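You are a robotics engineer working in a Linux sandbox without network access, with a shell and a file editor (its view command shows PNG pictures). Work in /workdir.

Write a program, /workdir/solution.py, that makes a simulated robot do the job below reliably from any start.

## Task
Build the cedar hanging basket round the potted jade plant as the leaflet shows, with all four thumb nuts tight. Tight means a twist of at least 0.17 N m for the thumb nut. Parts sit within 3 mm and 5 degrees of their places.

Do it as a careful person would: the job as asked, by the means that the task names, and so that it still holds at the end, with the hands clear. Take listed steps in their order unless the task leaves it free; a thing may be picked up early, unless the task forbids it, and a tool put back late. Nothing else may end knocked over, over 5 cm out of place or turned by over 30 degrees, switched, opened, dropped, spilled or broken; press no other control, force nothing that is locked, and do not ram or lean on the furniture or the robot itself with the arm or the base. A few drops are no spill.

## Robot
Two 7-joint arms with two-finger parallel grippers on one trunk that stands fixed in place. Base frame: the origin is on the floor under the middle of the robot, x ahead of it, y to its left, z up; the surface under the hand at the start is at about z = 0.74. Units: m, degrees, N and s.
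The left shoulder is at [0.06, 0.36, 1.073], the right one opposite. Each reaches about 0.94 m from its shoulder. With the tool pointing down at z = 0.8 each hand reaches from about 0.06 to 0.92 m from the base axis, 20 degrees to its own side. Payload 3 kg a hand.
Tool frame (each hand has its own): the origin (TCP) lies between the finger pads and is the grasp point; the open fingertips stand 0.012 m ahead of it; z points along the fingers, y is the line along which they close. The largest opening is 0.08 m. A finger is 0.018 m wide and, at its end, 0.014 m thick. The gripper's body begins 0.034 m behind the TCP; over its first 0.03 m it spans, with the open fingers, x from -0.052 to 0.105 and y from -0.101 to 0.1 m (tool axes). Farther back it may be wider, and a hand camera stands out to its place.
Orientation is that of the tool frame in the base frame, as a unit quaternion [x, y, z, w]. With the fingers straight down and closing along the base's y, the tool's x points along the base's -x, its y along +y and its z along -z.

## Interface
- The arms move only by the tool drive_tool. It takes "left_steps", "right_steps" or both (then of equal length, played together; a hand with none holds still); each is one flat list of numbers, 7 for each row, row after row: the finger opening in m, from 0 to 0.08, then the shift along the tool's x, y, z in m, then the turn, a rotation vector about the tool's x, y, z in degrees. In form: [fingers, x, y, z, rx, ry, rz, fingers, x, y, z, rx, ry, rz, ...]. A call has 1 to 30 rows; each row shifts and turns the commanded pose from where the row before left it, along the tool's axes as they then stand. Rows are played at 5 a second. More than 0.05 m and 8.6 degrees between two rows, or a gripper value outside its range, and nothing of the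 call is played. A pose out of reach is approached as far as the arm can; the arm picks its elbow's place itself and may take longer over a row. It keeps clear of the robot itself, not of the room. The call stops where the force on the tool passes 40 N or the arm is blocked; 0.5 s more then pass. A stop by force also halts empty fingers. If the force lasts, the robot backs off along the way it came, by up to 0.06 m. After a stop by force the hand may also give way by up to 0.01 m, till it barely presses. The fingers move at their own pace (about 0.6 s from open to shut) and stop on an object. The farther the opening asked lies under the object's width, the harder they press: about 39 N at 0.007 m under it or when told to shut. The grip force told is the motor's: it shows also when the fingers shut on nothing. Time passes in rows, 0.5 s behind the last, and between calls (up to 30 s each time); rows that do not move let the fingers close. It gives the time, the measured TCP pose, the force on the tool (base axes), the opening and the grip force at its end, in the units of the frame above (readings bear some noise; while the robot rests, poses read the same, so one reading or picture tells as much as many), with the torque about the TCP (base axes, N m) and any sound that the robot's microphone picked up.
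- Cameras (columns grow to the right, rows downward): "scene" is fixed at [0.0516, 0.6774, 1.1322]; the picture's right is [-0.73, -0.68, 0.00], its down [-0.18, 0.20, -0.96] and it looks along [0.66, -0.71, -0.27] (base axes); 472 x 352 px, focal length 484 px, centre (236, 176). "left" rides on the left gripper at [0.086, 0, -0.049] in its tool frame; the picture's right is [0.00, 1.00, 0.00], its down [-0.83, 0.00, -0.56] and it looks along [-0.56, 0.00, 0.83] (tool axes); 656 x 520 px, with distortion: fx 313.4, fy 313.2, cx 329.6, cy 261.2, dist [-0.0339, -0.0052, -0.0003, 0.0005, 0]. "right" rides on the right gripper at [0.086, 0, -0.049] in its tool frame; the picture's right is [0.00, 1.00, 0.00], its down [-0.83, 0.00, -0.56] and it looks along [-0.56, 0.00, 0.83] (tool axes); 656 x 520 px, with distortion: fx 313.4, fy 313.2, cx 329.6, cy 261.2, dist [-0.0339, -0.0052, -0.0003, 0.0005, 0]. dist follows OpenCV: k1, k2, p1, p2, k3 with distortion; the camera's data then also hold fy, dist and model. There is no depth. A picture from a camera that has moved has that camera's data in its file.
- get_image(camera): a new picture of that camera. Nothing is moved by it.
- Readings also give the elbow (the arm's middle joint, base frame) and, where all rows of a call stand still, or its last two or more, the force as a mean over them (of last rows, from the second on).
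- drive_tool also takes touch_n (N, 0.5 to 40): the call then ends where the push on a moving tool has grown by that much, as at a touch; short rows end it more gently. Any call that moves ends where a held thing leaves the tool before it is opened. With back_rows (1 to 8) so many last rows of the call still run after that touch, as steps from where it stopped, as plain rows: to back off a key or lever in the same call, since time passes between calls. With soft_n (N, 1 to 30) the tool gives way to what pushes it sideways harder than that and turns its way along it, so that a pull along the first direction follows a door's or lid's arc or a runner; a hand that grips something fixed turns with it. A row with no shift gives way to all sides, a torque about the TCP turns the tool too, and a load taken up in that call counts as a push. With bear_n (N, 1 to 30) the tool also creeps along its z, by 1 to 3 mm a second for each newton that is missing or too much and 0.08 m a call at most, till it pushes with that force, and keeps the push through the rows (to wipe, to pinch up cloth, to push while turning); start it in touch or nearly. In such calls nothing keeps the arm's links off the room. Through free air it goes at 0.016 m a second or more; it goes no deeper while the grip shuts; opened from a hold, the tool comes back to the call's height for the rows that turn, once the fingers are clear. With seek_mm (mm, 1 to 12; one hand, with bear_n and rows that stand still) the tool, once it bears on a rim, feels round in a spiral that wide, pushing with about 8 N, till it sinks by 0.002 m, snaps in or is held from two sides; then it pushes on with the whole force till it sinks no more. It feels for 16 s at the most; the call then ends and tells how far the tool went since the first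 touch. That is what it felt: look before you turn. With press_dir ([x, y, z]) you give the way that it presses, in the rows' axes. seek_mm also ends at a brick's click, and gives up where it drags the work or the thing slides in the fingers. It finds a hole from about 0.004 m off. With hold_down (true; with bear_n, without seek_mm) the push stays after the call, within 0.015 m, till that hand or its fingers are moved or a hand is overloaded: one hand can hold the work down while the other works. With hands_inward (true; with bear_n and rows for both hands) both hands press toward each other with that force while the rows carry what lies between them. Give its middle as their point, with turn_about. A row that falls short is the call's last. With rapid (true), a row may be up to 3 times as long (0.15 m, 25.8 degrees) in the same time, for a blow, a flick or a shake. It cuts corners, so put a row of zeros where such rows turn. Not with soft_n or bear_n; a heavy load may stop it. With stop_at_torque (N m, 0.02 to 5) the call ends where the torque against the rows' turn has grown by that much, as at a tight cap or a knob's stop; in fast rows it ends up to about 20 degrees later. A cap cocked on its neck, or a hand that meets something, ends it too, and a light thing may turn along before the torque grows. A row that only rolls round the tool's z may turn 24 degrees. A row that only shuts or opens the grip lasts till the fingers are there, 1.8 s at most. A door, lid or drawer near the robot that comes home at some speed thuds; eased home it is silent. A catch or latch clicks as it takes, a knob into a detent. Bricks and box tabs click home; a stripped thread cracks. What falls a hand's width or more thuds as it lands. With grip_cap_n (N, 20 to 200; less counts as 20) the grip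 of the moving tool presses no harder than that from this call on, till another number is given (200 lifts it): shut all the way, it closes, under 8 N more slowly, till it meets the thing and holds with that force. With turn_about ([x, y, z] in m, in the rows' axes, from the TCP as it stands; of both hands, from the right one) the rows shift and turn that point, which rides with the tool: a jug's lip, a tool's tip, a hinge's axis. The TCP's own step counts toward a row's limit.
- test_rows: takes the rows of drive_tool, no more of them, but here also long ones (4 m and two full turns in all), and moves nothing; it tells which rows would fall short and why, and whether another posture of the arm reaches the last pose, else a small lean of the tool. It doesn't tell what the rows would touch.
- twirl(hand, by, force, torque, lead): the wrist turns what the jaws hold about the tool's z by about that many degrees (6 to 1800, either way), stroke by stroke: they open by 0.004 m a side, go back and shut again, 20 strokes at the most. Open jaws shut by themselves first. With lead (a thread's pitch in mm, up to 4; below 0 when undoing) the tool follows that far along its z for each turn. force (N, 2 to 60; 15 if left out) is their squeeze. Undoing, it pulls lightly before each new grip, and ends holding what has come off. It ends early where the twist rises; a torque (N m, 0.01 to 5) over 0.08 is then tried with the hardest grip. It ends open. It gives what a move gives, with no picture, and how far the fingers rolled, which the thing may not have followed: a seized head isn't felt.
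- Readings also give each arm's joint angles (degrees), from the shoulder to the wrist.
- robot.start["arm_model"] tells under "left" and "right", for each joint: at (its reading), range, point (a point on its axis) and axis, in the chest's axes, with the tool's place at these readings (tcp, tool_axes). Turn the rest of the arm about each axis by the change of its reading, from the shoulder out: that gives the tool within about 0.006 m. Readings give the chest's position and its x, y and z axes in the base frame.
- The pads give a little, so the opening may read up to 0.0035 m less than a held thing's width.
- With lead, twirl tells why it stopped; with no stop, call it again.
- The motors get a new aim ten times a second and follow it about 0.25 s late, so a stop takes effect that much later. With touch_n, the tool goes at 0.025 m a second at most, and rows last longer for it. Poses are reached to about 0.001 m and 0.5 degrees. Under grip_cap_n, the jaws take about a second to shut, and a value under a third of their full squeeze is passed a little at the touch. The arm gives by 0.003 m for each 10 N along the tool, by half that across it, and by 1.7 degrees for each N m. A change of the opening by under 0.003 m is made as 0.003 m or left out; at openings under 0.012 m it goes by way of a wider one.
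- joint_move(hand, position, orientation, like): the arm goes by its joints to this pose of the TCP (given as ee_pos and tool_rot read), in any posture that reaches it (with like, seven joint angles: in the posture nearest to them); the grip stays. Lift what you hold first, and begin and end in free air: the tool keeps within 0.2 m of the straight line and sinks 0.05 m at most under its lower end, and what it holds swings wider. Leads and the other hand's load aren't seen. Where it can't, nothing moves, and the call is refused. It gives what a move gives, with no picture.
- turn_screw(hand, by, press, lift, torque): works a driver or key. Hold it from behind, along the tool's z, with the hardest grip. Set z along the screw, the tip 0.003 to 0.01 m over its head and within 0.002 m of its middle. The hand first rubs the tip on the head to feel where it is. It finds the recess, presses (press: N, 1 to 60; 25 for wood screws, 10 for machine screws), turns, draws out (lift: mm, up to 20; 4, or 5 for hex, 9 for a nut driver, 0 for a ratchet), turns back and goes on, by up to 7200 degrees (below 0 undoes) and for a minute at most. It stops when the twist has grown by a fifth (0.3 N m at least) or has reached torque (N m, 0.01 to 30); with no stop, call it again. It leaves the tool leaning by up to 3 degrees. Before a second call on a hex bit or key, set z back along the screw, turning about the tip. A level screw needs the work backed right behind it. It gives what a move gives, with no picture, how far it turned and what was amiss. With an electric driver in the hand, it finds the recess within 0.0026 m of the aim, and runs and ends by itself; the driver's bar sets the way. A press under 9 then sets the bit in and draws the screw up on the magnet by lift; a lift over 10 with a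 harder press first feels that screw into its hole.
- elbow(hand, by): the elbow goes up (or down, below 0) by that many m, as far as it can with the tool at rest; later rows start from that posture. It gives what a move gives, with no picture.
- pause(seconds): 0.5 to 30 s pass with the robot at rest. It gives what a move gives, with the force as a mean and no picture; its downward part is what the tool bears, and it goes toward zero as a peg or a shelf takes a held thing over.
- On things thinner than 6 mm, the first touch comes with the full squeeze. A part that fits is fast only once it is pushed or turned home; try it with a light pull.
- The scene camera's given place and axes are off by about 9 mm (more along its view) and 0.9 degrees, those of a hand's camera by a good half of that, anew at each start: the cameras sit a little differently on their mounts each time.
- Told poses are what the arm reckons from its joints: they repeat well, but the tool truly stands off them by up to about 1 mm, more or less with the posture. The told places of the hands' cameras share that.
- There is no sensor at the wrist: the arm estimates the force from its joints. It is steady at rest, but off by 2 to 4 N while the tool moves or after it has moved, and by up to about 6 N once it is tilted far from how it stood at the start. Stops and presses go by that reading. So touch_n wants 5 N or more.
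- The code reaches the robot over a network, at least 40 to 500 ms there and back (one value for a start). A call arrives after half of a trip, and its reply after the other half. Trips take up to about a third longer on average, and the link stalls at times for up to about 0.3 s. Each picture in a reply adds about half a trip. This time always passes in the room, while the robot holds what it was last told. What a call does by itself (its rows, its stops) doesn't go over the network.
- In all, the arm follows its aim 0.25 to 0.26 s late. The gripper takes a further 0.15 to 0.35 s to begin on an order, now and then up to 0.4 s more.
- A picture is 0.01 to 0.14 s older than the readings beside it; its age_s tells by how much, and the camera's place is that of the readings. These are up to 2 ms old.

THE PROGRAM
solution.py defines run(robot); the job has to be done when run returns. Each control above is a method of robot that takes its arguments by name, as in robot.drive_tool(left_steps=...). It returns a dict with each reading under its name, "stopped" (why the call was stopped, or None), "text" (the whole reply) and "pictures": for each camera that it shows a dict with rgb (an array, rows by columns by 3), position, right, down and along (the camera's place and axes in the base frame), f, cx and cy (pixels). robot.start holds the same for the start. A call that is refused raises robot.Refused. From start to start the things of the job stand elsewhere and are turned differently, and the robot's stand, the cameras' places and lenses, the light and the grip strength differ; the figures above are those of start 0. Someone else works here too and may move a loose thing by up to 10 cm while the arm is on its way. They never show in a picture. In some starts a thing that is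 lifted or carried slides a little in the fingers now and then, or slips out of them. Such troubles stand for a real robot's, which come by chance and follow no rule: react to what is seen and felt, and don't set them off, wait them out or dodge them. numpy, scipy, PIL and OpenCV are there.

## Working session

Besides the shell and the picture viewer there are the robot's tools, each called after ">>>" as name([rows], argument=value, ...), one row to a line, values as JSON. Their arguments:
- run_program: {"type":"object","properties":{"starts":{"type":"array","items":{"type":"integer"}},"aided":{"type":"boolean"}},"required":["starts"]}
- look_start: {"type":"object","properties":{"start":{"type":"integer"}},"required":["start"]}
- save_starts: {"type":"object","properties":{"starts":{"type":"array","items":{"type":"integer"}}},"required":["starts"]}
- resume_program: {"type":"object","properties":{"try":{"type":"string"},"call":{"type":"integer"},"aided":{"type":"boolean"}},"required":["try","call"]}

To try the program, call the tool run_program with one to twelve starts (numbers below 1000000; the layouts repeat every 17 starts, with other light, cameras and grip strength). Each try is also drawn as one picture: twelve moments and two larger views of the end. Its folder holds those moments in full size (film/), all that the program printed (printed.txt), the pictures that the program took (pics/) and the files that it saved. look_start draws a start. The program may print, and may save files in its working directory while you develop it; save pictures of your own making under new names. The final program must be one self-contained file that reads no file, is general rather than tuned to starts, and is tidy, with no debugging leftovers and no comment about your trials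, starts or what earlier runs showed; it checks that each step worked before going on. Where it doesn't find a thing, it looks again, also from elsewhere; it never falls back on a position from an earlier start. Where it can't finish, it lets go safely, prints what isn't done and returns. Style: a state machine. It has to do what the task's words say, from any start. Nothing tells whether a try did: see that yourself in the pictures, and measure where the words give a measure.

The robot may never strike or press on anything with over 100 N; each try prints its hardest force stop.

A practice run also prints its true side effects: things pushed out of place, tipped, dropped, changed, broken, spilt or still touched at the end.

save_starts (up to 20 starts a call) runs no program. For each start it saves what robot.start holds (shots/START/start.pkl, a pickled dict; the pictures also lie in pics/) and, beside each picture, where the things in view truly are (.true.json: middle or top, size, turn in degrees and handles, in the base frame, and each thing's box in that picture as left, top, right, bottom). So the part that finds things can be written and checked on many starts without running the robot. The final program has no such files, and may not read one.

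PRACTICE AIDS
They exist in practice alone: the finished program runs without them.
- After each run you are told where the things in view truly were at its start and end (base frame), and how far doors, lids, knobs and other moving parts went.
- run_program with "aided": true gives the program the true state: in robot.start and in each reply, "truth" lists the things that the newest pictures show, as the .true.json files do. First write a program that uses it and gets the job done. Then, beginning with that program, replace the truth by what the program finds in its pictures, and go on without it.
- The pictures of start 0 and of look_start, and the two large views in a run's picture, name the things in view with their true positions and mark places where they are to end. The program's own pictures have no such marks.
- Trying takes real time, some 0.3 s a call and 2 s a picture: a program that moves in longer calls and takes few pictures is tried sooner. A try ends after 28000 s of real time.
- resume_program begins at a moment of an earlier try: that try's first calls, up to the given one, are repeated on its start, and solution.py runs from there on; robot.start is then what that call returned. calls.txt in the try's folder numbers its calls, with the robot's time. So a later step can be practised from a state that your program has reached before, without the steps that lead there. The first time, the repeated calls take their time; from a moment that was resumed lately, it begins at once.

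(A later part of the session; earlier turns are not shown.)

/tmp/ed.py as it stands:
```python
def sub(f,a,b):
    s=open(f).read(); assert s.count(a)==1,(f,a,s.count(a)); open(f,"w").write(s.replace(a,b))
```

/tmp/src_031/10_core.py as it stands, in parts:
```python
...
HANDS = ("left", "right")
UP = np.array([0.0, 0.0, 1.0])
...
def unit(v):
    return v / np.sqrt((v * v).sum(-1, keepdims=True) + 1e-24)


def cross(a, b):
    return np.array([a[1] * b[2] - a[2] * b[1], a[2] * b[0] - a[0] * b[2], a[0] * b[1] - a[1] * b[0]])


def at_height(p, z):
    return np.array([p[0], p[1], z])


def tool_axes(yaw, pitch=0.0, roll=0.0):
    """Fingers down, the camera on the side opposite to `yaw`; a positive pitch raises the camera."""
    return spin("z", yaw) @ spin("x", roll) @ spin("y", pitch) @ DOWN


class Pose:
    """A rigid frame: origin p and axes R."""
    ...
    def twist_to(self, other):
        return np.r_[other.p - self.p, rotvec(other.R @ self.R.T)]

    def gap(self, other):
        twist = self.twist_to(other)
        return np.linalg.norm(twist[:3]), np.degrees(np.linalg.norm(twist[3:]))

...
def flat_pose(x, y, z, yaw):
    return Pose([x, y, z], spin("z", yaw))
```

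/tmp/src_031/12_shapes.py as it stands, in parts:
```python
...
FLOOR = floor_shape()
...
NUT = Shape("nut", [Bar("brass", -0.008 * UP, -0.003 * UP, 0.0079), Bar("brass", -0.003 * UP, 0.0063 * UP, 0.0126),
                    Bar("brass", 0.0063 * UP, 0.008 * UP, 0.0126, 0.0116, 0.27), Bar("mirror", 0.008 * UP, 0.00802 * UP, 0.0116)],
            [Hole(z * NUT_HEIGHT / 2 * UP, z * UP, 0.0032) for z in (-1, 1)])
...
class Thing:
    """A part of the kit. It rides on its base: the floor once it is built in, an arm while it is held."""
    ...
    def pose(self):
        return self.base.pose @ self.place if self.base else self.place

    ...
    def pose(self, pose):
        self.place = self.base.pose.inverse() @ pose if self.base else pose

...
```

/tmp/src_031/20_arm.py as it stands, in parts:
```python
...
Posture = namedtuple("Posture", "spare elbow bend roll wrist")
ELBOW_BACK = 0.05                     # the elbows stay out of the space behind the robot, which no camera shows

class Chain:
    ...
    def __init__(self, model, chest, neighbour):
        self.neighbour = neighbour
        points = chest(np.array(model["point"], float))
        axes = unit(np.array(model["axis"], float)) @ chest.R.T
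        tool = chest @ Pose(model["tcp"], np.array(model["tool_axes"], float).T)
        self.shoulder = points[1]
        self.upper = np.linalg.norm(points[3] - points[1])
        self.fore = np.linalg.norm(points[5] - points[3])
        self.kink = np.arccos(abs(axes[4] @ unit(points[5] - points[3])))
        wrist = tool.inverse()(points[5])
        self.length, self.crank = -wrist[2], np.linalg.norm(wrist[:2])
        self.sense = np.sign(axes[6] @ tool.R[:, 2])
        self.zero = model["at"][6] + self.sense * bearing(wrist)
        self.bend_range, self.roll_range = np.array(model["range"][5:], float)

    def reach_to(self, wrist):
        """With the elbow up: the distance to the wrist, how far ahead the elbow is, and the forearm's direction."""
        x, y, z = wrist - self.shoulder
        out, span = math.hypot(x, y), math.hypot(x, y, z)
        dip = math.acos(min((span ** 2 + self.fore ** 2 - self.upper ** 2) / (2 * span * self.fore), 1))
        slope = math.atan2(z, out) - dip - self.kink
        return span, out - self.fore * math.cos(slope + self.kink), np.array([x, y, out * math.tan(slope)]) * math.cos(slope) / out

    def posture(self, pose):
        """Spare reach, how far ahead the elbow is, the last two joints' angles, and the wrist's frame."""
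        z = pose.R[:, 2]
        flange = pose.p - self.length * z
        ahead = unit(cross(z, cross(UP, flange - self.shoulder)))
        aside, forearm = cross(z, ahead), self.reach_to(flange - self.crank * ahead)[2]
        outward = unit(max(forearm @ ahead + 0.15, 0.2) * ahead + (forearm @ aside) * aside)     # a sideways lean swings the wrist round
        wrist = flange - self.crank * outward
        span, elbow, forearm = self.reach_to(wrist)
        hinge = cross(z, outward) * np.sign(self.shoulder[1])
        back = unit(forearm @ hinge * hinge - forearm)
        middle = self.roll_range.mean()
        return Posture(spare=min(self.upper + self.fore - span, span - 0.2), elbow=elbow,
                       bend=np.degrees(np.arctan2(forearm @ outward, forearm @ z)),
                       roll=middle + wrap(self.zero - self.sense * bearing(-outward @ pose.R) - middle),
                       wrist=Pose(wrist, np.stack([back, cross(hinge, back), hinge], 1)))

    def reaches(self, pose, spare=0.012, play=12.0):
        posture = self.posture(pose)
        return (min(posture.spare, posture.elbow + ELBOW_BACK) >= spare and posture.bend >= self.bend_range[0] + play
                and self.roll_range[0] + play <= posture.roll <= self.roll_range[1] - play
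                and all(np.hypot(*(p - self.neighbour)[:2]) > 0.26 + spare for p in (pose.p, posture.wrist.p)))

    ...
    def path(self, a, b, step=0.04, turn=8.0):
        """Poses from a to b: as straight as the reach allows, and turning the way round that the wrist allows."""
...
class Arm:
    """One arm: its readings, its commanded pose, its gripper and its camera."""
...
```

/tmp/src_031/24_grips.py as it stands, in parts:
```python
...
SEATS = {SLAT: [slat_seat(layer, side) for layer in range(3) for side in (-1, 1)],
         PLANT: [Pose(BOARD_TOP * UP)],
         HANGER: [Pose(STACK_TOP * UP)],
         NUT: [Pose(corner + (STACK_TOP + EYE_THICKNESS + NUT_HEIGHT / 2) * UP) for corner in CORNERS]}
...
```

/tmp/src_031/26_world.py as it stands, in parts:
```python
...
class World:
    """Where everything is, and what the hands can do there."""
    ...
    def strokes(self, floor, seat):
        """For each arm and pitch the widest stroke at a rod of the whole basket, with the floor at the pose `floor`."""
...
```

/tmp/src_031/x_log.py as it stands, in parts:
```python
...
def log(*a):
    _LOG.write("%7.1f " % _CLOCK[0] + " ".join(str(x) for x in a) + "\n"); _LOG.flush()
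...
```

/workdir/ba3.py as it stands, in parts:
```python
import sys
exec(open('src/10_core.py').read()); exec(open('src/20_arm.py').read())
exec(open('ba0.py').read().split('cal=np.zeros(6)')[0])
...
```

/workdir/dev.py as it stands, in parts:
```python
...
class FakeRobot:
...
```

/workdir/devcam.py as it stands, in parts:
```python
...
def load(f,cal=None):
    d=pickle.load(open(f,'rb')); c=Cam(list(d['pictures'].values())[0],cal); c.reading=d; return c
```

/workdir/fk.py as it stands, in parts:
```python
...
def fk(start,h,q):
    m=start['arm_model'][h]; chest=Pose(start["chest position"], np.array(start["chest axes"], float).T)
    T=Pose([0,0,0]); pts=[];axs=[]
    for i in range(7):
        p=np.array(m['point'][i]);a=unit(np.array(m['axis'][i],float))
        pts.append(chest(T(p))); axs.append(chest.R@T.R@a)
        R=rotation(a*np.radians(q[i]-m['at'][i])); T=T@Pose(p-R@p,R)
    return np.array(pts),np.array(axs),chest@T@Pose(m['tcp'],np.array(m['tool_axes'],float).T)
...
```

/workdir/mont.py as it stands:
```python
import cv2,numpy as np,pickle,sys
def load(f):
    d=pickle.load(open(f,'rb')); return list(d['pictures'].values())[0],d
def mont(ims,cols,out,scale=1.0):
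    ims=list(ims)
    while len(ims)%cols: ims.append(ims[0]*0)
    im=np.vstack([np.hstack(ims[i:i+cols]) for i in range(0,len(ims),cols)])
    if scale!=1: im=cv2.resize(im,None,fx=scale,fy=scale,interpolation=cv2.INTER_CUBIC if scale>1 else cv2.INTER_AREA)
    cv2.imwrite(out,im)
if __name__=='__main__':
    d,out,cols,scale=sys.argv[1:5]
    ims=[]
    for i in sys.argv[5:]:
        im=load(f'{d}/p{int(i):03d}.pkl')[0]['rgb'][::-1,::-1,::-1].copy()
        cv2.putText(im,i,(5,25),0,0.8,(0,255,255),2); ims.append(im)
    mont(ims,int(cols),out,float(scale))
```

```bash
cd /workdir; cat src/22_room.py; ls; cat devw.py; sed -n 1,60p dev.py
```

```text
# ---------------------------------------------------------------- room for the hand

class Hull:
    """Boxes (low and high corner), or the upright cylinders in them, that want a margin of free room."""

    def __init__(self, boxes, margin, rounded=False):
        low, high = np.moveaxis(np.array(boxes, float), 1, 0)
        self.middles, self.halves, self.rounded = (low + high) / 2, (high - low) / 2 + margin, rounded
        self.corners = (self.middles + self.halves * (2 * np.array(list(np.ndindex(2, 2, 2)))[:, None] - 1)).reshape(-1, 3)
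        self.middle = (self.corners.min(0) + self.corners.max(0)) / 2
        self.radius = np.linalg.norm(self.corners - self.middle, axis=1).max()

    def gaps(self, points):
        offsets = np.abs(np.ascontiguousarray(points.T)[:, None] - self.middles.T[..., None])
        if self.rounded:
            offsets[:2] = np.sqrt(offsets[0] ** 2 + offsets[1] ** 2)
        return (offsets - self.halves.T[..., None]).max(0).min(0)


# In the tool's frame: the gripper's body, the box and the camera on it, and the last two links.
PALM = Hull([((-0.021, -0.102, -0.075), (0.021, 0.102, -0.034)), ((-0.033, -0.102, -0.105), (0.033, 0.102, -0.075)),
             ((-0.053, -0.018, -0.079), (-0.02, 0.018, -0.045)), ((0.02, -0.012, -0.105), (0.05, 0.012, -0.083)),
             ((0.05, -0.012, -0.095), (0.075, 0.012, -0.07)), ((0.071, -0.016, -0.09), (0.113, 0.016, -0.059)),
             ((0.08, -0.016, -0.06), (0.103, 0.016, -0.05))], 0.003)
FLANGE = Hull([((-0.044, -0.044, -0.265), (0.044, 0.044, -0.105)), ((-0.088, -0.088, -0.155), (0.088, 0.088, -0.113)),
               ((-0.056, -0.056, -0.265), (0.056, 0.056, -0.155))], 0.005, rounded=True)
# In the wrist's frame: x toward the elbow, z along the wrist's hinge toward the robot's middle.
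WRIST = Hull([((-r, -r, -0.045), (r, r, z)) for r, z in ((0.053, 0.1), (0.046, 0.115), (0.036, 0.125), (0.022, 0.131))], 0.01, rounded=True)
FOREARM = Hull([((0.02, -0.05, 0.03), (0.12, 0.05, 0.11)), ((0.02, -0.035, 0.11), (0.12, 0.035, 0.13)),
                ((0.12, -0.055, -0.055), (0.22, 0.055, 0.1)),
                ((0.22, -0.06, -0.06), (0.39, 0.06, 0.06))], 0.01)


@lru_cache(64)
def fingers(opening):
    return Hull(finger_boxes(opening), 0.001)


def hand_hulls(tool, opening):
    """The frames and hulls of a hand at a tool pose."""
    return [(tool, fingers(opening)), (tool, PALM), (tool, FLANGE)]


def link_hulls(arm, tool):
    wrist = arm.chain.posture(tool).wrist
    return [(wrist, WRIST), (wrist, FOREARM)]


def arm_hulls(arm, tool, opening):
    return hand_hulls(tool, opening) + link_hulls(arm, tool)


def approach_hulls(arm, tool, opening):
    """The arm at a tool pose, and the hand on its way down there."""
    return arm_hulls(arm, tool, opening) + [hull for z in (0.02, 0.05) for hull in hand_hulls(tool.raised(z), opening)]


def thing_hull(shape, pose, margin=0.0):
    """A thing's box, with a margin at its sides."""
    return [(pose, Hull([(shape.low - (margin, margin, -0.004), shape.high + (margin, margin, 0))], 0.0))]


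class Room:
    """The points of some things and of the fixed surroundings, above a table."""
    SIGHT = 0.03

    def __init__(self, things, fixed, level):
        clouds = [thing.cloud for thing in things] + [fixed]
        self.things, self.level = things, level
        self.points = np.vstack(clouds)
        self.columns, self.squares = self.points.T.copy(), (self.points ** 2).sum(1)
        self.owners = np.repeat(np.arange(len(clouds)), [len(cloud) for cloud in clouds])

    def gaps(self, hulls):
        """The gap from the hulls to each thing, then to the fixed surroundings, then to the table."""
        gaps = np.full(len(self.things) + 2, self.SIGHT)
        for frame, hull in hulls:
            middle = frame(hull.middle)
            near = np.flatnonzero(self.squares - 2 * middle @ self.columns < (hull.radius + self.SIGHT) ** 2 - middle @ middle)
            if len(near):
                np.minimum.at(gaps, self.owners[near], hull.gaps((self.points[near] - frame.p) @ frame.R))
            gaps[-1] = min(gaps[-1], frame(hull.corners)[:, 2].min() - self.level)
        return gaps

    def clear(self, hulls, margin=0.0):
        gaps = self.gaps(hulls)
        return gaps[:-1].min() > margin and gaps[-1] > 0

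    def in_the_way(self, hulls, margin=0.0):
        """The loose things that the hulls meet; None if they meet what can't be moved."""
        gaps = self.gaps(hulls)
        met = [thing for thing, gap in zip(self.things, gaps) if gap <= margin]
        return met if gaps[-2] > margin and gaps[-1] > 0 and all(thing.loose for thing in met) else None
__pycache__
ba0.py
ba1.py
ba2.py
ba3.py
cal0.npy
cals.pkl
cals2.pkl
col.py
dev.py
devcam.py
devw.py
fk.py
lg.sh
lib0.py
m1.py
m2.py
m3.py
mk.sh
mont.py
montage.py
ov.py
pics
res.sh
runs
shots
solution.py
src
start0
t_cal.py
t_dbg.py
t_dbg2.py
t_dims.py
t_dims2.py
t_dims3.py
t_fall.py
t_find.py
t_fl.py
t_fore.py
t_fore2.py
t_fore3.py
t_fore4.py
t_fore5.py
t_fore6.py
t_hand.py
t_held.py
t_leaf.py
t_low.py
t_near.py
t_nut.py
t_perch.py
t_pl.py
t_plan.py
t_pot.py
t_prof.py
t_rec.py
t_rod.py
t_routes.py
t_share.py
t_site.py
t_site2.py
t_site3.py
t_site4.py
t_site5.py
t_stat.py
t_swing.py
t_wall.py
v
from dev import *
SH={s.name:s for s in KIT}
def restore(path):
    d=pickle.load(open(path,"rb"))
    class R: start=d["start"]
    arms=[Arm(R,h) for h in HANDS]
    for a,(p,R_,o,mp,mR,ta,b) in zip(arms,d["arms"]): a.aim=a.pose=Pose(p,R_); a.opening=a.width=o
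    things=[Thing(SH[n],Pose(p,R_)) for n,p,R_,_,_ in d["things"]]
    W=World(arms,d["level"],things,np.unpackbits(d["free"])[:GRID[...,0].size].reshape(GRID.shape[:2])>0,d["fixed"].astype(float))
    for t,x in zip(things,d["things"]): t.base=W.floor if x[3] else None
    return W
import sys, glob, pickle, json, os, re
import numpy as np, cv2
exec("".join(open(f).read() for f in sorted(glob.glob("/workdir/src/[0-9]*.py"))))
np.set_printoptions(precision=4, suppress=True, linewidth=200)
from mont import mont
def log(*a): pass
def load_view(f, lenses=None):
    d = pickle.load(open(f, "rb")); pic = dict(d["picture"]); pic["rgb"] = cv2.imdecode(pic["rgb"], 1)
    lens = None if lenses is None else lenses.get(d["hand"])
    if lens is None:
        lens = Lens.__new__(Lens); lens.mount = Pose(d["lens"][0], d["lens"][1]); lens.told_axes = d["lens"][2]; lens.balance = d["lens"][3]
        if lenses is not None: lenses[d["hand"]] = lens
    v = View(pic, Pose(d["p"], d["R"]), d["width"], lens); v.hand = d["hand"]; v.truth = d["truth"]; v.clock = d["clock"]; v.number = int(f[-7:-4])
    v.world = [Thing({s.name: s for s in (FLOOR, SLAT, NUT, PLANT, HANGER)}[n], Pose(p, R)) for n, p, R in d.get("world", [])]
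    v.load = [v.world[i] for i in d.get("held", [])]; v.held = [Thing(t.shape, t.pose) for t in v.load]
    for t in v.world:
        fl = next(x for x in v.world if x.shape is FLOOR)
        if t is not fl and t not in v.load and any((fl.pose.inverse() @ t.pose).gap(s)[0] < 0.004 for s in SEATS[t.shape]): t.rest_on(fl)
    return v
def rundir(n, start=None):
    return sorted(glob.glob("/workdir/runs/%03d_start%s" % (n, "*" if start is None else start)))[0]
def load_run(d, numbers=None, share=True):
    lenses = {} if share else None
    fs = sorted(glob.glob(d + "/v[0-9]*.pkl")) if numbers is None else [d + "/v%03d.pkl" % i for i in numbers]
    return [load_view(f, lenses) for f in fs]
def upright(v, label=True):
    im = v.rgb[::-1, ::-1, ::-1].copy()
    if label: cv2.putText(im, str(v.number), (5, 25), 0, 0.8, (0, 255, 255), 2)
    return im
def overlay(thing, view, scene=(), size=380, reach=0.004, materials=None):
    e = Edges(thing, view, scene, reach, materials, thing.pose.p)
    px = view.project(thing.cloud); lo, hi = px.min(0), px.max(0); c = (lo + hi) / 2; h = min((hi - lo).max() / 2 + 8, 330); k = size / (2 * h)
    M = np.array([[-k, 0, size / 2 + k * c[0]], [0, -k, size / 2 + k * c[1]]])
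    im = cv2.warpAffine(view.rgb[..., ::-1].copy(), M, (size, size), flags=cv2.INTER_CUBIC)
    for p, n, s in zip(e.pixels, e.normals, e.shift):
        a = M @ np.r_[p, 1]
        if np.isfinite(s):
            b = M @ np.r_[p + n * s, 1]; cv2.line(im, tuple((a * 16).astype(int)), tuple((b * 16).astype(int)), (0, 255, 255), 1, cv2.LINE_AA, 4)
        cv2.circle(im, tuple((a * 16).astype(int)), 16, (255, 255, 0) if np.isfinite(s) else (0, 0, 255), -1, cv2.LINE_AA, 4)
    cv2.putText(im, str(view.number), (5, 20), 0, 0.6, (0, 255, 255), 1)
    return im
class FakeRobot:
    def __init__(self, n=0): self.start = pickle.load(open("/workdir/shots/%d/start.pkl" % n, "rb"))
if __name__ == "__main__":
    d, cols, scale = sys.argv[1:4]
    d = d if "/" in d else glob.glob("/workdir/runs/%s*" % d)[0]
    mont([upright(v) for v in load_run(d, [int(i) for i in sys.argv[4:]])], int(cols), "/workdir/v/m.png", float(scale))
```

```bash
cd /workdir; cat fk.py; cat > t_flip.py <<'EOF'
import re,sys,glob,numpy as np
pat=re.compile(r"\s*([\d.]+)\s+\. (\d+) (\w) \[([^\]]*)\] yaw (\S+) tilt (\S+) .* q \[([^\]]*)\] el (\S+)")
for d in sorted(sum([glob.glob("runs/%s*"%a) for a in sys.argv[1:]],[])):
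    last={}; n={"l":0,"r":0}; fl={"l":0,"r":0}; out=[]
    for line in open(d+"/log.txt"):
        m=pat.match(line)
        if not m: continue
        h=m[3]; p=np.array(m[4].split(),float); q=np.array(m[7].split(),float); el=float(m[8])
        n[h]+=1; f=abs(q[2])>60; fl[h]+=f
        if h in last:
            p0,q0,el0,y0,t0=last[h]
            if (abs(q0[2])>60)!=f or abs(el)>0.12 and abs(el0)<=0.12:
                out.append("  %s %s %s y%s t%s %s el %.2f -> %s y%s t%s %s el %.2f"%(m[1],h,p0.round(2),y0,t0,q0.astype(int),el0,p.round(2),m[5],m[6],q.astype(int),el))
        last[h]=(p,q,el,m[5],m[6])
    print(d,n,fl); print("\n".join(re.sub(r" +"," ",o) for o in out))
EOF
python3 t_flip.py 031 | cut -c1-200
```

```text
from dev import *
def fk(start,h,q):
    m=start['arm_model'][h]; chest=Pose(start["chest position"], np.array(start["chest axes"], float).T)
    T=Pose([0,0,0]); pts=[];axs=[]
    for i in range(7):
        p=np.array(m['point'][i]);a=unit(np.array(m['axis'][i],float))
        pts.append(chest(T(p))); axs.append(chest.R@T.R@a)
        R=rotation(a*np.radians(q[i]-m['at'][i])); T=T@Pose(p-R@p,R)
    return np.array(pts),np.array(axs),chest@T@Pose(m['tcp'],np.array(m['tool_axes'],float).T)
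if __name__=="__main__":
    np.set_printoptions(precision=3,suppress=True)
    s=pickle.load(open('shots/9/start.pkl','rb'))
    print(s['chest position'],s['chest axes'], s['arm_model']['right'])
    for q in ([31,-39,-30,151,-20,62,-6],[28,-38,-27,151,-18,62,-7],[22,-40,-24,152,-16,64,-8],[14,-43,-20,150,-14,70,-7],[8,-48,-20,146,-15,80,-3],[2,-47,-16,146,-12,80,-7]):
        p,a,t=fk(s,'right',q); print(p[2],p[3],a[3],p[5],a[5],t.p)
runs/031_start1003 {'l': 269, 'r': 232} {'l': np.int64(0), 'r': np.int64(9)}
 1257.6 l [ 0.44 -0.02 0.86] y-42.9 t14.0 [ 70 18 -21 138 24 12 -16] el -0.05 -> [ 0.44 -0.02 0.85] y7.2 t14.4 [ 99 28 -49 134 23 21 42] el -0.13
 1515.4 r [ 0.45 -0.27 0.76] y40.1 t13.8 [-28 36 48 149 70 -21 -99] el -0.12 -> [ 0.45 -0.27 0.76] y40.0 t14.2 [-30 36 50 150 68 -22 -98] el -0.13
 1523.2 r [ 0.45 -0.27 0.78] y39.9 t13.9 [-17 22 30 159 22 -11 -51] el -0.07 -> [ 0.46 -0.24 0.88] y47.4 t14.0 [-44 -4 66 158 43 14 -66] el 0.02
 1534.0 r [ 0.45 -0.18 0.87] y47.4 t14.0 [-44 5 68 159 9 6 -33] el -0.03 -> [ 0.45 -0.18 0.86] y47.4 t14.1 [-34 7 56 159 0 4 -26] el -0.04
 1536.9 r [ 0.45 -0.18 0.86] y47.4 t14.1 [-34 7 56 159 0 4 -26] el -0.04 -> [ 0.45 -0.18 0.88] y47.4 t14.0 [-54 0 83 158 27 10 -46] el 0.00
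 1544.4 r [ 0.45 -0.18 0.92] y47.4 t14.2 [-34 -15 65 156 48 24 -59] el 0.08 -> [ 0.45 -0.18 0.92] y47.4 t14.2 [-23 -11 53 157 40 21 -54] el 0.05
 1553.5 r [ 0.45 -0.18 0.86] y47.6 t14.0 [-24 5 50 159 17 5 -39] el -0.03 -> [ 0.45 -0.18 0.85] y97.8 t13.7 [-40 12 61 153 11 19 -88] el -0.06
 1557.1 r [ 0.45 -0.18 0.85] y97.8 t13.7 [-40 12 61 153 11 19 -88] el -0.06 -> [ 0.45 -0.18 0.85] y-2.3 t13.9 [ 37 6 -16 156 -36 6 58] el 0.01
runs/031_start1004 {'l': 215, 'r': 277} {'l': np.int64(0), 'r': np.int64(2)}
 149.4 r [ 0.39 -0.15 0.82] y20.0 t13.6 [ 52 11 -12 163 23 -7 -2] el 0.04 -> [ 0.54 -0.5 1.14] y0.1 t0.2 [ 64 -35 -66 119 -32 79 9] el -0.16
 151.1 r [ 0.54 -0.5 1.14] y0.1 t0.2 [ 64 -35 -66 119 -32 79 9] el -0.16 -> [ 0.54 -0.5 1.14] y0.1 t0.2 [ 22 -13 -35 120 -8 71 -10] el -0.04
 1302.5 r [ 0.46 -0.21 0.85] y87.3 t14.0 [ 21 5 1 152 39 20 -102] el -0.00 -> [ 0.46 -0.21 0.85] y-12.7 t14.1 [ 88 11 -61 158 7 5 34] el 0.07
 1307.6 r [ 0.46 -0.21 0.85] y-12.7 t14.1 [ 88 11 -61 158 7 5 34] el 0.07 -> [ 0.46 -0.21 0.85] y87.4 t14.1 [ 15 5 7 153 38 20 -101] el -0.00
runs/031_start1015 {'l': 235, 'r': 271} {'l': np.int64(0), 'r': np.int64(4)}
 1405.8 r [ 0.44 -0.28 0.88] y39.1 t14.5 [-38 -8 59 161 53 14 -69] el 0.04 -> [ 0.44 -0.21 0.87] y39.1 t14.5 [-42 0 68 161 31 6 -44] el -0.00
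 1414.7 r [ 0.44 -0.21 0.92] y39.1 t14.5 [-35 -19 64 158 54 25 -58] el 0.10 -> [ 0.44 -0.21 0.92] y39.1 t14.5 [ 4 -11 20 162 27 16 -39] el 0.02
runs/031_start1016 {'l': 330, 'r': 282} {'l': np.int64(0), 'r': np.int64(0)}

runs/031_start1017 {'l': 171, 'r': 220} {'l': np.int64(0), 'r': np.int64(187)}
 191.5 r [ 0.39 -0.15 0.82] y40.2 t14.8 [ 23 10 4 164 -16 -9 3] el -0.02 -> [ 0.47 -0.33 0.99] y19.0 t7.2 [-126 32 126 154 -34 44 9] el -0.14
 340.9 r [ 0.7 -0.17 0.77] y2.3 t15.1 [-134 -62 138 80 44 70 -8] el 0.11 -> [ 0.5 -0.18 0.77] y-0.2 t14.9 [-110 -41 133 126 48 50 -13] el 0.15
 665.7 r [ 0.39 -0.15 0.95] y0.0 t26.2 [-124 22 152 164 -64 25 85] el -0.06 -> [ 0.39 -0.15 0.82] y-0.1 t25.8 [ -59 54 78 158 -116 58 112] el -0.26
runs/031_start1019 {'l': 398, 'r': 331} {'l': np.int64(0), 'r': np.int64(0)}
```

```bash
cd /workdir; ls runs/031_start1017 | grep -v pkl; sed -n 104,108p runs/031_start1017/calls.txt | cut -c1-600; python3 -c "
import pickle
d=pickle.load(open('runs/031_start1017/s0105.pkl','rb'))['start']
for k,v in d['arm_model']['right'].items(): print(k,v)
print(d['chest position'])"
```

```text
calls.txt
film
film.png
log.txt
pics
printed.txt
solution.py
104 186.3 s drive_tool
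105 186.3 s get_image
106 191.5 s drive_tool
107 193.2 s drive_tool
108 194.9 s drive_tool
at [5.2, 3.7, 2.24, 122.32, -0.16, 54.0, 7.61]
range [[-164.0, 164.0], [-99.0, 99.0], [-164.0, 164.0], [6.0, 174.0], [-164.0, 164.0], [-33.0, 179.0], [-209.0, 119.0]]
point [[0.06, -0.36, 0.0], [0.06, -0.36, 0.0], [0.0803, -0.3582, 0.3153], [0.1619, -0.3475, 0.31], [0.518, -0.3007, 0.1509], [0.518, -0.3007, 0.1509], [0.6052, -0.2891, 0.0439]]
axis [[0.0, 0.0, 1.0], [-0.0906, 0.9959, 0.0], [0.0642, 0.0058, 0.9979], [-0.1293, 0.9916, 0.0025], [0.8019, 0.1061, -0.588], [-0.1309, 0.9914, 0.0002], [-0.0003, 0.0002, -1.0]]
slides [False, False, False, False, False, False, False]
tcp [0.6052, -0.2891, -0.0561]
tool_axes [[-1.0, 0.0014, 0.0003], [0.0014, 1.0, 0.0002], [-0.0003, 0.0002, -1.0]]
[-0.0, 0.0001, 1.0728]
```

```bash
cd /workdir; cat > t_ik.py <<'EOF'
from dev import *
from fk import fk
def jac(start,h,q):
    p,a,T=fk(start,h,q)
    return np.vstack([np.cross(a,T.p-p).T,a.T]),T
def follow(start,h,q,poses,W=np.ones(7),lam=0.0,post=None,k=0):
    q=np.array(q,float)
    for g in poses:
        for it in range(3):
            J,T=jac(start,h,q); e=T.twist_to(g); Jw=J*W
            P=Jw.T@np.linalg.inv(Jw@Jw.T+lam*np.eye(6))
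            q+=np.degrees(W*(P@e))
        if k: q+=k*W*((np.eye(7)-P@Jw)@((post-q)))
    return q
if __name__=="__main__":
    pat=re.compile(r"\s*([\d.]+)\s+\. (\d+) (\w) \[([^\]]*)\] yaw (\S+) tilt (\S+) .* q \[([^\]]*)\] el (\S+)")
    for run,times in (("031_start1004",(1302.5,1307.6,149.4)),("031_start1003",(1257.6,1553.5,1557.1,1515.4)),("031_start1017",(665.7,670.0,191.5,661.4,340.9))):
        d="runs/"+run; start=pickle.load(open(sorted(glob.glob(d+"/s0*.pkl"))[0],"rb"))["start"]
        class R: pass
        R.start=start; arms={h[0]:Arm(R,h) for h in HANDS}
        last={}
        for line in open(d+"/log.txt"):
            m=pat.match(line)
            if not m: continue
            h=m[3]; q=np.array(m[7].split(),float); a=arms[h]
            if float(m[1]) in times:
                A,B=fk(start,a.name,last[h])[2],fk(start,a.name,q)[2]
                if m[1] in ("149.4","191.5"): 
                    U=Pose(at_height(A.p,A.p[2]),A.R); way=a.chain.path(A,B,0.01,2)
                else: way=a.chain.path(A,B,0.01,2)
                print(m[1],last[h].astype(int),q.astype(int),"sim",np.round(follow(start,a.name,last[h],way)).astype(int))
            last[h]=q
EOF
python3 t_ik.py
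```

```text
149.4 [ 52  11 -12 163  23  -7  -2] [ 64 -35 -66 119 -32  79   9] sim [ 141   12 -159  121    5   70  -20]
1302.5 [  21    5    1  152   39   20 -102] [ 88  11 -61 158   7   5  34] sim [ 85  10 -60 158   0   5  39]
1307.6 [ 88  11 -61 158   7   5  34] [  15    5    7  153   38   20 -101] sim [  20    5    2  153   39   20 -102]
1257.6 [ 70  18 -21 138  24  12 -16] [ 99  28 -49 134  23  21  42] sim [ 99  28 -49 134  22  21  42]
1515.4 [-28  36  48 149  70 -21 -99] [-30  36  50 150  68 -22 -98] sim [-30  36  50 150  68 -22 -98]
1553.5 [-24   5  50 159  17   5 -39] [-40  12  61 153  11  19 -88] sim [-40  12  61 153  11  19 -88]
1557.1 [-40  12  61 153  11  19 -88] [ 37   6 -16 156 -36   6  58] sim [ 43   6 -22 156 -33   6  56]
191.5 [ 23  10   4 164 -16  -9   3] [-126   32  126  154  -34   44    9] sim [-126   32  126  154  -34   44    9]
340.9 [-134  -62  138   80   44   70   -8] [-110  -41  133  126   48   50  -13] sim [-110  -41  133  126   48   50  -13]
661.4 [-104    1  131  112    1   69  -64] [-124   22  152  164  -64   25   85] sim [-150   20  180  166  -50   17   75]
665.7 [-124   22  152  164  -64   25   85] [ -59   54   78  158 -116   58  112] sim [-128  -11  156  150 -116    8  145]
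670.0 [ -59   54   78  158 -116   58  112] [ -55   68   67  155 -130   68  111] sim [ -50   58   65  154 -127   60  117]
```

```bash
cd /workdir; cat > t_ik2.py <<'EOF'
from t_ik import *
start=pickle.load(open("runs/031_start1017/s0105.pkl","rb"))["start"]
class R: pass
R.start=start; a=Arm(R,"right")
def pinned(q,pose,q3=0):
    q=np.array(q,float); W=np.ones(7); W[2]=0
    for t in np.linspace(q[2],q3,12)[1:]:
        q[0]+=q[2]-t; q[2]=t
        for _ in range(6): q=follow(start,"right",q,[pose],W,1e-5)
    return q, fk(start,"right",q)[2].gap(pose)
for q in ([23,10,4,164,-16,-9,3],[-28,36,48,149,70,-21,-99],[-44,5,68,159,9,6,-33],[-40,12,61,153,11,19,-88],[88,11,-61,158,7,5,34],[-35,-19,64,158,54,25,-58],[-55,68,67,155,-130,68,111],[52,11,-12,163,23,-7,-2],[-44,-4,66,158,43,14,-66]):
    T=fk(start,"right",q)[2]; P=a.chain.posture(T); r,g=pinned(q,T)
    print(q,T.p.round(2),"model bend %.0f roll %.0f elbow %.2f"%(P.bend,P.roll,P.elbow),"pinned",np.round(r).astype(int),np.round(g,3))
EOF
python3 t_ik2.py
cat > t_site6.py <<'EOF'
from dev import *
R=FakeRobot(0); arms=[Arm(R,h) for h in HANDS]
W=World(arms,0.74,[Thing(FLOOR,flat_pose(.5,0,.74,0))],None,np.empty((0,3)))
for least in (0,5,10):
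  for a in arms: a.chain.bend_range[0]=least-12
  for yaw in (-8,0):
    print("least",least,"yaw",yaw)
    for x in (.52,.55,.58,.61):
        print("  x",x," ".join("%3d"%min(max(s.width for s in W.strokes(flat_pose(x,y,.74,yaw),seat)) for seat in SEATS[NUT]) for y in (-.16,-.12,-.08,-.04,0,.04,.08)))
EOF
python3 t_site6.py
```

```text
[23, 10, 4, 164, -16, -9, 3] [ 0.39 -0.15  0.82] model bend -8 roll -19 elbow 0.13 pinned [ 25  10   0 163 -24  -9   9] [0. 0.]
[-28, 36, 48, 149, 70, -21, -99] [ 0.45 -0.27  0.75] model bend -7 roll -58 elbow 0.20 pinned [  2  26   0 156 -33 -15  -5] [0. 0.]
[-44, 5, 68, 159, 9, 6, -33] [ 0.45 -0.18  0.87] model bend 8 roll -47 elbow 0.09 pinned [ 29   2   0 157  32   8 -50] [0. 0.]
[-40, 12, 61, 153, 11, 19, -88] [ 0.44 -0.18  0.85] model bend 23 roll -105 elbow 0.11 pinned [  25    6    0  151   37   23 -106] [0. 0.]
[88, 11, -61, 158, 7, 5, 34] [ 0.46 -0.2   0.85] model bend 9 roll 69 elbow 0.11 pinned [ 16   5   0 155 -44   9  72] [0. 0.]
[-35, -19, 64, 158, 54, 25, -58] [ 0.44 -0.2   0.92] model bend 15 roll -33 elbow 0.03 pinned [ 23 -10   0 162  18  15 -33] [0. 0.]
[-55, 68, 67, 155, -130, 68, 111] [ 0.39 -0.15  0.76] model bend -0 roll 90 elbow 0.20 pinned [  29   22    0  146 -129   17  156] [0. 0.]
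[52, 11, -12, 163, 23, -7, -2] [ 0.39 -0.15  0.81] model bend -5 roll 32 elbow 0.14 pinned [ 41  11   0 164  23  -9  -2] [0.016 1.562]
[-44, -4, 66, 158, 43, 14, -66] [ 0.46 -0.24  0.88] model bend 12 roll -57 elbow 0.07 pinned [ 20  -2   0 159  33  12 -59] [0. 0.]
least 0 yaw -8
  x 0.52  55  80  80  85  75  70  80
  x 0.55  75  75  85  85  75  65  70
  x 0.58  55  65  80  80  75  70  65
  x 0.61  55  55  55  70  80  65  65
least 0 yaw 0
  x 0.52  70  80  75  85  85  85  75
  x 0.55  80  75  70  80  85  80  70
  x 0.58  75  70  75  80  85  80  75
  x 0.61  65  70  75  80  85  80  75
least 5 yaw -8
  x 0.52  45  45  45  45  45  55  55
  x 0.55  50  50  50  50  75  65  65
  x 0.58  50  50  55  80  75  70  65
  x 0.61  55  55  55  70  80  65  65
least 5 yaw 0
  x 0.52  50  50  45  45  50  45  45
  x 0.55  55  55  55  55  85  55  55
  x 0.58  65  65  75  80  85  80  75
  x 0.61  65  70  75  80  85  80  75
least 10 yaw -8
  x 0.52  45  45  45  40  40  40  40
  x 0.55  50  50  50  50  45  45  45
  x 0.58  50  50  50  55  55  55  55
  x 0.61  55  55  55  55  80  65  60
least 10 yaw 0
  x 0.52  40  40  40  40  40  40  40
  x 0.55  40  40  40  40  45  40  40
  x 0.58  45  45  45  45  45  45  45
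  x 0.61  55  50  50  50  85  50  50
```

```bash
cd /workdir; cat > t_ik3.py <<'EOF'
from t_ik import *
start=pickle.load(open("runs/031_start1017/s0105.pkl","rb"))["start"]
class R: pass
R.start=start; a=Arm(R,"right"); C=a.chain
def inplane(pose):
    z=pose.R[:,2]; flange=pose.p-C.length*z; ahead=unit(cross(z,cross(UP,flange-C.shoulder))); aside,f=cross(z,ahead),C.reach_to(flange-C.crank*ahead)[2]
    return np.degrees(np.arcsin(f@ahead)),np.degrees(np.arcsin(f@aside))
for q in ([23,10,4,164,-16,-9,3],[-28,36,48,149,70,-21,-99],[-44,5,68,159,9,6,-33],[-40,12,61,153,11,19,-88],[88,11,-61,158,7,5,34],[-35,-19,64,158,54,25,-58],[-55,68,67,155,-130,68,111],[52,11,-12,163,23,-7,-2],[-44,-4,66,158,43,14,-66],[38,30,7,144,-3,-8,-13]):
    T=fk(start,"right",q)[2]; P=C.posture(T)
    print(q,T.p.round(2),"bend %.0f"%P.bend,"in-plane %.0f aside %.0f"%inplane(T))
# map: nut grips on the table, in-plane bend for best yaw
for pitch in (-14,-26):
  print("pitch",pitch,"columns: yaw-bearing 0,30,..150")
  for dist in (0.36,0.40,0.44,0.48,0.52,0.56,0.6):
    print(dist,*["%4.0f/%-4.0f"%(inplane(P)[0],C.posture(P).bend) for P in [Pose([0.06+dist,-0.36,0.757],tool_axes(y,pitch)) for y in range(0,151,30)]],"| rod",*["%4.0f/%-4.0f"%(inplane(P)[0],C.posture(P).bend) for P in [Pose([0.06+dist,-0.36,0.852],tool_axes(y,pitch)) for y in range(0,91,30)]])
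EOF
python3 t_ik3.py
```

```text
[23, 10, 4, 164, -16, -9, 3] [ 0.39 -0.15  0.82] bend -8 in-plane -9 aside 2
[-28, 36, 48, 149, 70, -21, -99] [ 0.45 -0.27  0.75] bend -7 in-plane -14 aside 6
[-44, 5, 68, 159, 9, 6, -33] [ 0.45 -0.18  0.87] bend 8 in-plane 6 aside 6
[-40, 12, 61, 153, 11, 19, -88] [ 0.44 -0.18  0.85] bend 23 in-plane 18 aside 13
[88, 11, -61, 158, 7, 5, 34] [ 0.46 -0.2   0.85] bend 9 in-plane 5 aside -8
[-35, -19, 64, 158, 54, 25, -58] [ 0.44 -0.2   0.92] bend 15 in-plane 14 aside 5
[-55, 68, 67, 155, -130, 68, 111] [ 0.39 -0.15  0.76] bend -0 in-plane -32 aside -15
[52, 11, -12, 163, 23, -7, -2] [ 0.39 -0.15  0.81] bend -5 in-plane -7 aside -4
[-44, -4, 66, 158, 43, 14, -66] [ 0.46 -0.24  0.88] bend 12 in-plane 9 aside 8
[38, 30, 7, 144, -3, -8, -13] [ 0.39 -0.    0.75] bend -6 in-plane -8 aside 3
pitch -14 columns: yaw-bearing 0,30,..150
0.36  -23/-23   -19/-8     -9/8       3/15     14/19     21/22   | rod   -3/-3      1/6      10/16     21/26  
0.4  -18/-18   -14/-5     -4/10      7/17     18/22     25/26   | rod   -0/-0      3/7      12/18     23/27  
0.44  -13/-13    -9/-2     -0/12     11/19     22/25     29/30   | rod    2/2       6/9      14/19     25/29  
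0.48   -8/-8     -5/2       4/14     16/22     26/29     33/34   | rod    5/5       8/11     17/21     28/31  
0.52   -4/-4     -0/5       8/16     20/25     30/32     37/38   | rod    8/8      11/14     20/24     31/34  
0.56    1/1       4/8      13/18     24/28     34/36     42/42   | rod   12/12     15/17     23/26     34/37  
0.6    5/5       9/11     17/22     28/32     39/41     46/47   | rod   15/15     18/20     27/30     38/40  
pitch -26 columns: yaw-bearing 0,30,..150
0.36  -45/-45   -37/-7    -16/20      8/28     26/34     37/38   | rod  -25/-25   -17/5       3/23     25/36  
0.4  -39/-39   -31/-4    -12/21     12/29     30/36     41/42   | rod  -22/-22   -14/6       5/24     26/37  
0.44  -33/-33   -26/-2     -7/21     15/31     34/39     45/46   | rod  -18/-18   -11/7       7/25     28/38  
0.48  -28/-28   -21/1      -3/22     19/33     37/43     49/50   | rod  -15/-15    -8/8       9/26     31/40  
0.52  -23/-23   -17/3       1/23     23/35     41/46     53/54   | rod  -11/-11    -5/10     12/27     33/42  
0.56  -18/-18   -12/6       5/24     27/38     46/50     58/59   | rod   -8/-8     -1/11     15/29     37/44  
0.6  -13/-13    -7/8       9/26     31/40     51/54     63/64   | rod   -4/-4      2/13     19/30     40/47  
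```

```bash
cd /workdir; grep -n "bend" src/[0-9]*.py; cat > /tmp/e1.py <<'EOF'
import sys; sys.path.insert(0,'/tmp')
from ed import sub
f="src/20_arm.py"
sub(f,'''        outward = unit(max(forearm @ ahead + 0.15, 0.2) * ahead + (forearm @ aside) * aside)     # a sideways lean swings the wrist round
''','''        bend = math.degrees(math.asin(forearm @ ahead))
        outward = unit(max(forearm @ ahead + 0.15, 0.2) * ahead + (forearm @ aside) * aside)     # a sideways lean swings the wrist round
''')
sub(f,'''        return Posture(spare=min(self.upper + self.fore - span, span - 0.2), elbow=elbow,
                       bend=np.degrees(np.arctan2(forearm @ outward, forearm @ z)),
''','''        return Posture(spare=min(self.upper + self.fore - span, span - 0.2), elbow=elbow, bend=bend,
''')
sub(f,"posture.bend >= self.bend_range[0] + play","posture.bend >= WRIST_BACK + play")
sub(f,"self.bend_range, self.roll_range = np.array(model[\"range\"][5:], float)","self.roll_range = np.array(model[\"range\"][6], float)")
sub(f,'''ELBOW_BACK = 0.05 ''','''WRIST_BACK = -10.0                    # a wrist that bends back farther than this throws the elbow out
ELBOW_BACK = 0.05 ''')
EOF
python3 /tmp/e1.py
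cat > t_site6.py <<'EOF'
import dev
from dev import *
R=FakeRobot(0); arms=[Arm(R,h) for h in HANDS]
W=World(arms,0.74,[Thing(FLOOR,flat_pose(.5,0,.74,0))],None,np.empty((0,3)))
for least in (-3,0,2,5):
  dev.WRIST_BACK=least-12
  for yaw in (-8,0):
    print("least",least,"yaw",yaw)
    for x in (.52,.55,.58,.61):
        print("  x",x," ".join("%3d"%min(max(s.width for s in W.strokes(flat_pose(x,y,.74,yaw),seat)) for seat in SEATS[NUT]) for y in (-.16,-.12,-.08,-.04,0,.04,.08)))
EOF
python3 t_site6.py
```

```text
src/12_shapes.py:179:        bends = [r * unit(corner) + z * UP for r, z in ((0.102, 0.003), (0.075, 0.003), (0.066, 0.05), (0.007, 0.172))]
src/12_shapes.py:180:        solids += [Bar("iron", corner, corner + EYE_THICKNESS * UP, 0.0105), Bar("tab", bends[0], bends[1], 0.003)]
src/12_shapes.py:181:        solids += [Bar("iron", a, b, 0.0018) for a, b in zip(bends[1:], bends[2:])]
src/20_arm.py:13:Posture = namedtuple("Posture", "spare elbow bend roll wrist")
src/20_arm.py:33:        self.bend_range, self.roll_range = np.array(model["range"][5:], float)
src/20_arm.py:56:                       bend=np.degrees(np.arctan2(forearm @ outward, forearm @ z)),
src/20_arm.py:62:        return (min(posture.spare, posture.elbow + ELBOW_BACK) >= spare and posture.bend >= self.bend_range[0] + play
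least -3 yaw -8
  x 0.52  75  80  80  85  75  70  80
  x 0.55  75  75  85  85  75  65  70
  x 0.58  55  65  80  80  75  70  65
  x 0.61  55  55  55  70  80  65  65
least -3 yaw 0
  x 0.52  85  80  75  85  85  85  75
  x 0.55  80  75  70  80  85  80  70
  x 0.58  75  70  75  80  85  80  75
  x 0.61  65  70  75  80  85  80  75
least 0 yaw -8
  x 0.52  50  54  80  85  75  70  80
  x 0.55  75  75  85  85  75  65  70
  x 0.58  55  65  80  80  75  70  65
  x 0.61  55  55  55  70  80  65  65
least 0 yaw 0
  x 0.52  65  80  75  85  85  85  75
  x 0.55  80  75  70  80  85  80  70
  x 0.58  75  70  75  80  85  80  75
  x 0.61  65  70  75  80  85  80  75
least 2 yaw -8
  x 0.52  45  45  45  85  75  70  70
  x 0.55  50  54  85  85  75  65  70
  x 0.58  55  65  80  80  75  70  65
  x 0.61  55  55  55  70  80  65  65
least 2 yaw 0
  x 0.52  50  50  50  85  85  85  55
  x 0.55  60  75  70  80  85  80  70
  x 0.58  75  70  75  80  85  80  75
  x 0.61  65  70  75  80  85  80  75
least 5 yaw -8
  x 0.52  45  45  45  45  45  50  45
  x 0.55  50  50  50  50  75  65  60
  x 0.58  50  50  55  80  75  70  65
  x 0.61  55  55  55  70  80  65  65
least 5 yaw 0
  x 0.52  40  40  40  40  45  40  40
  x 0.55  45  45  45  55  85  55  45
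  x 0.58  55  55  75  80  85  80  75
  x 0.61  65  70  75  80  85  80  75
```

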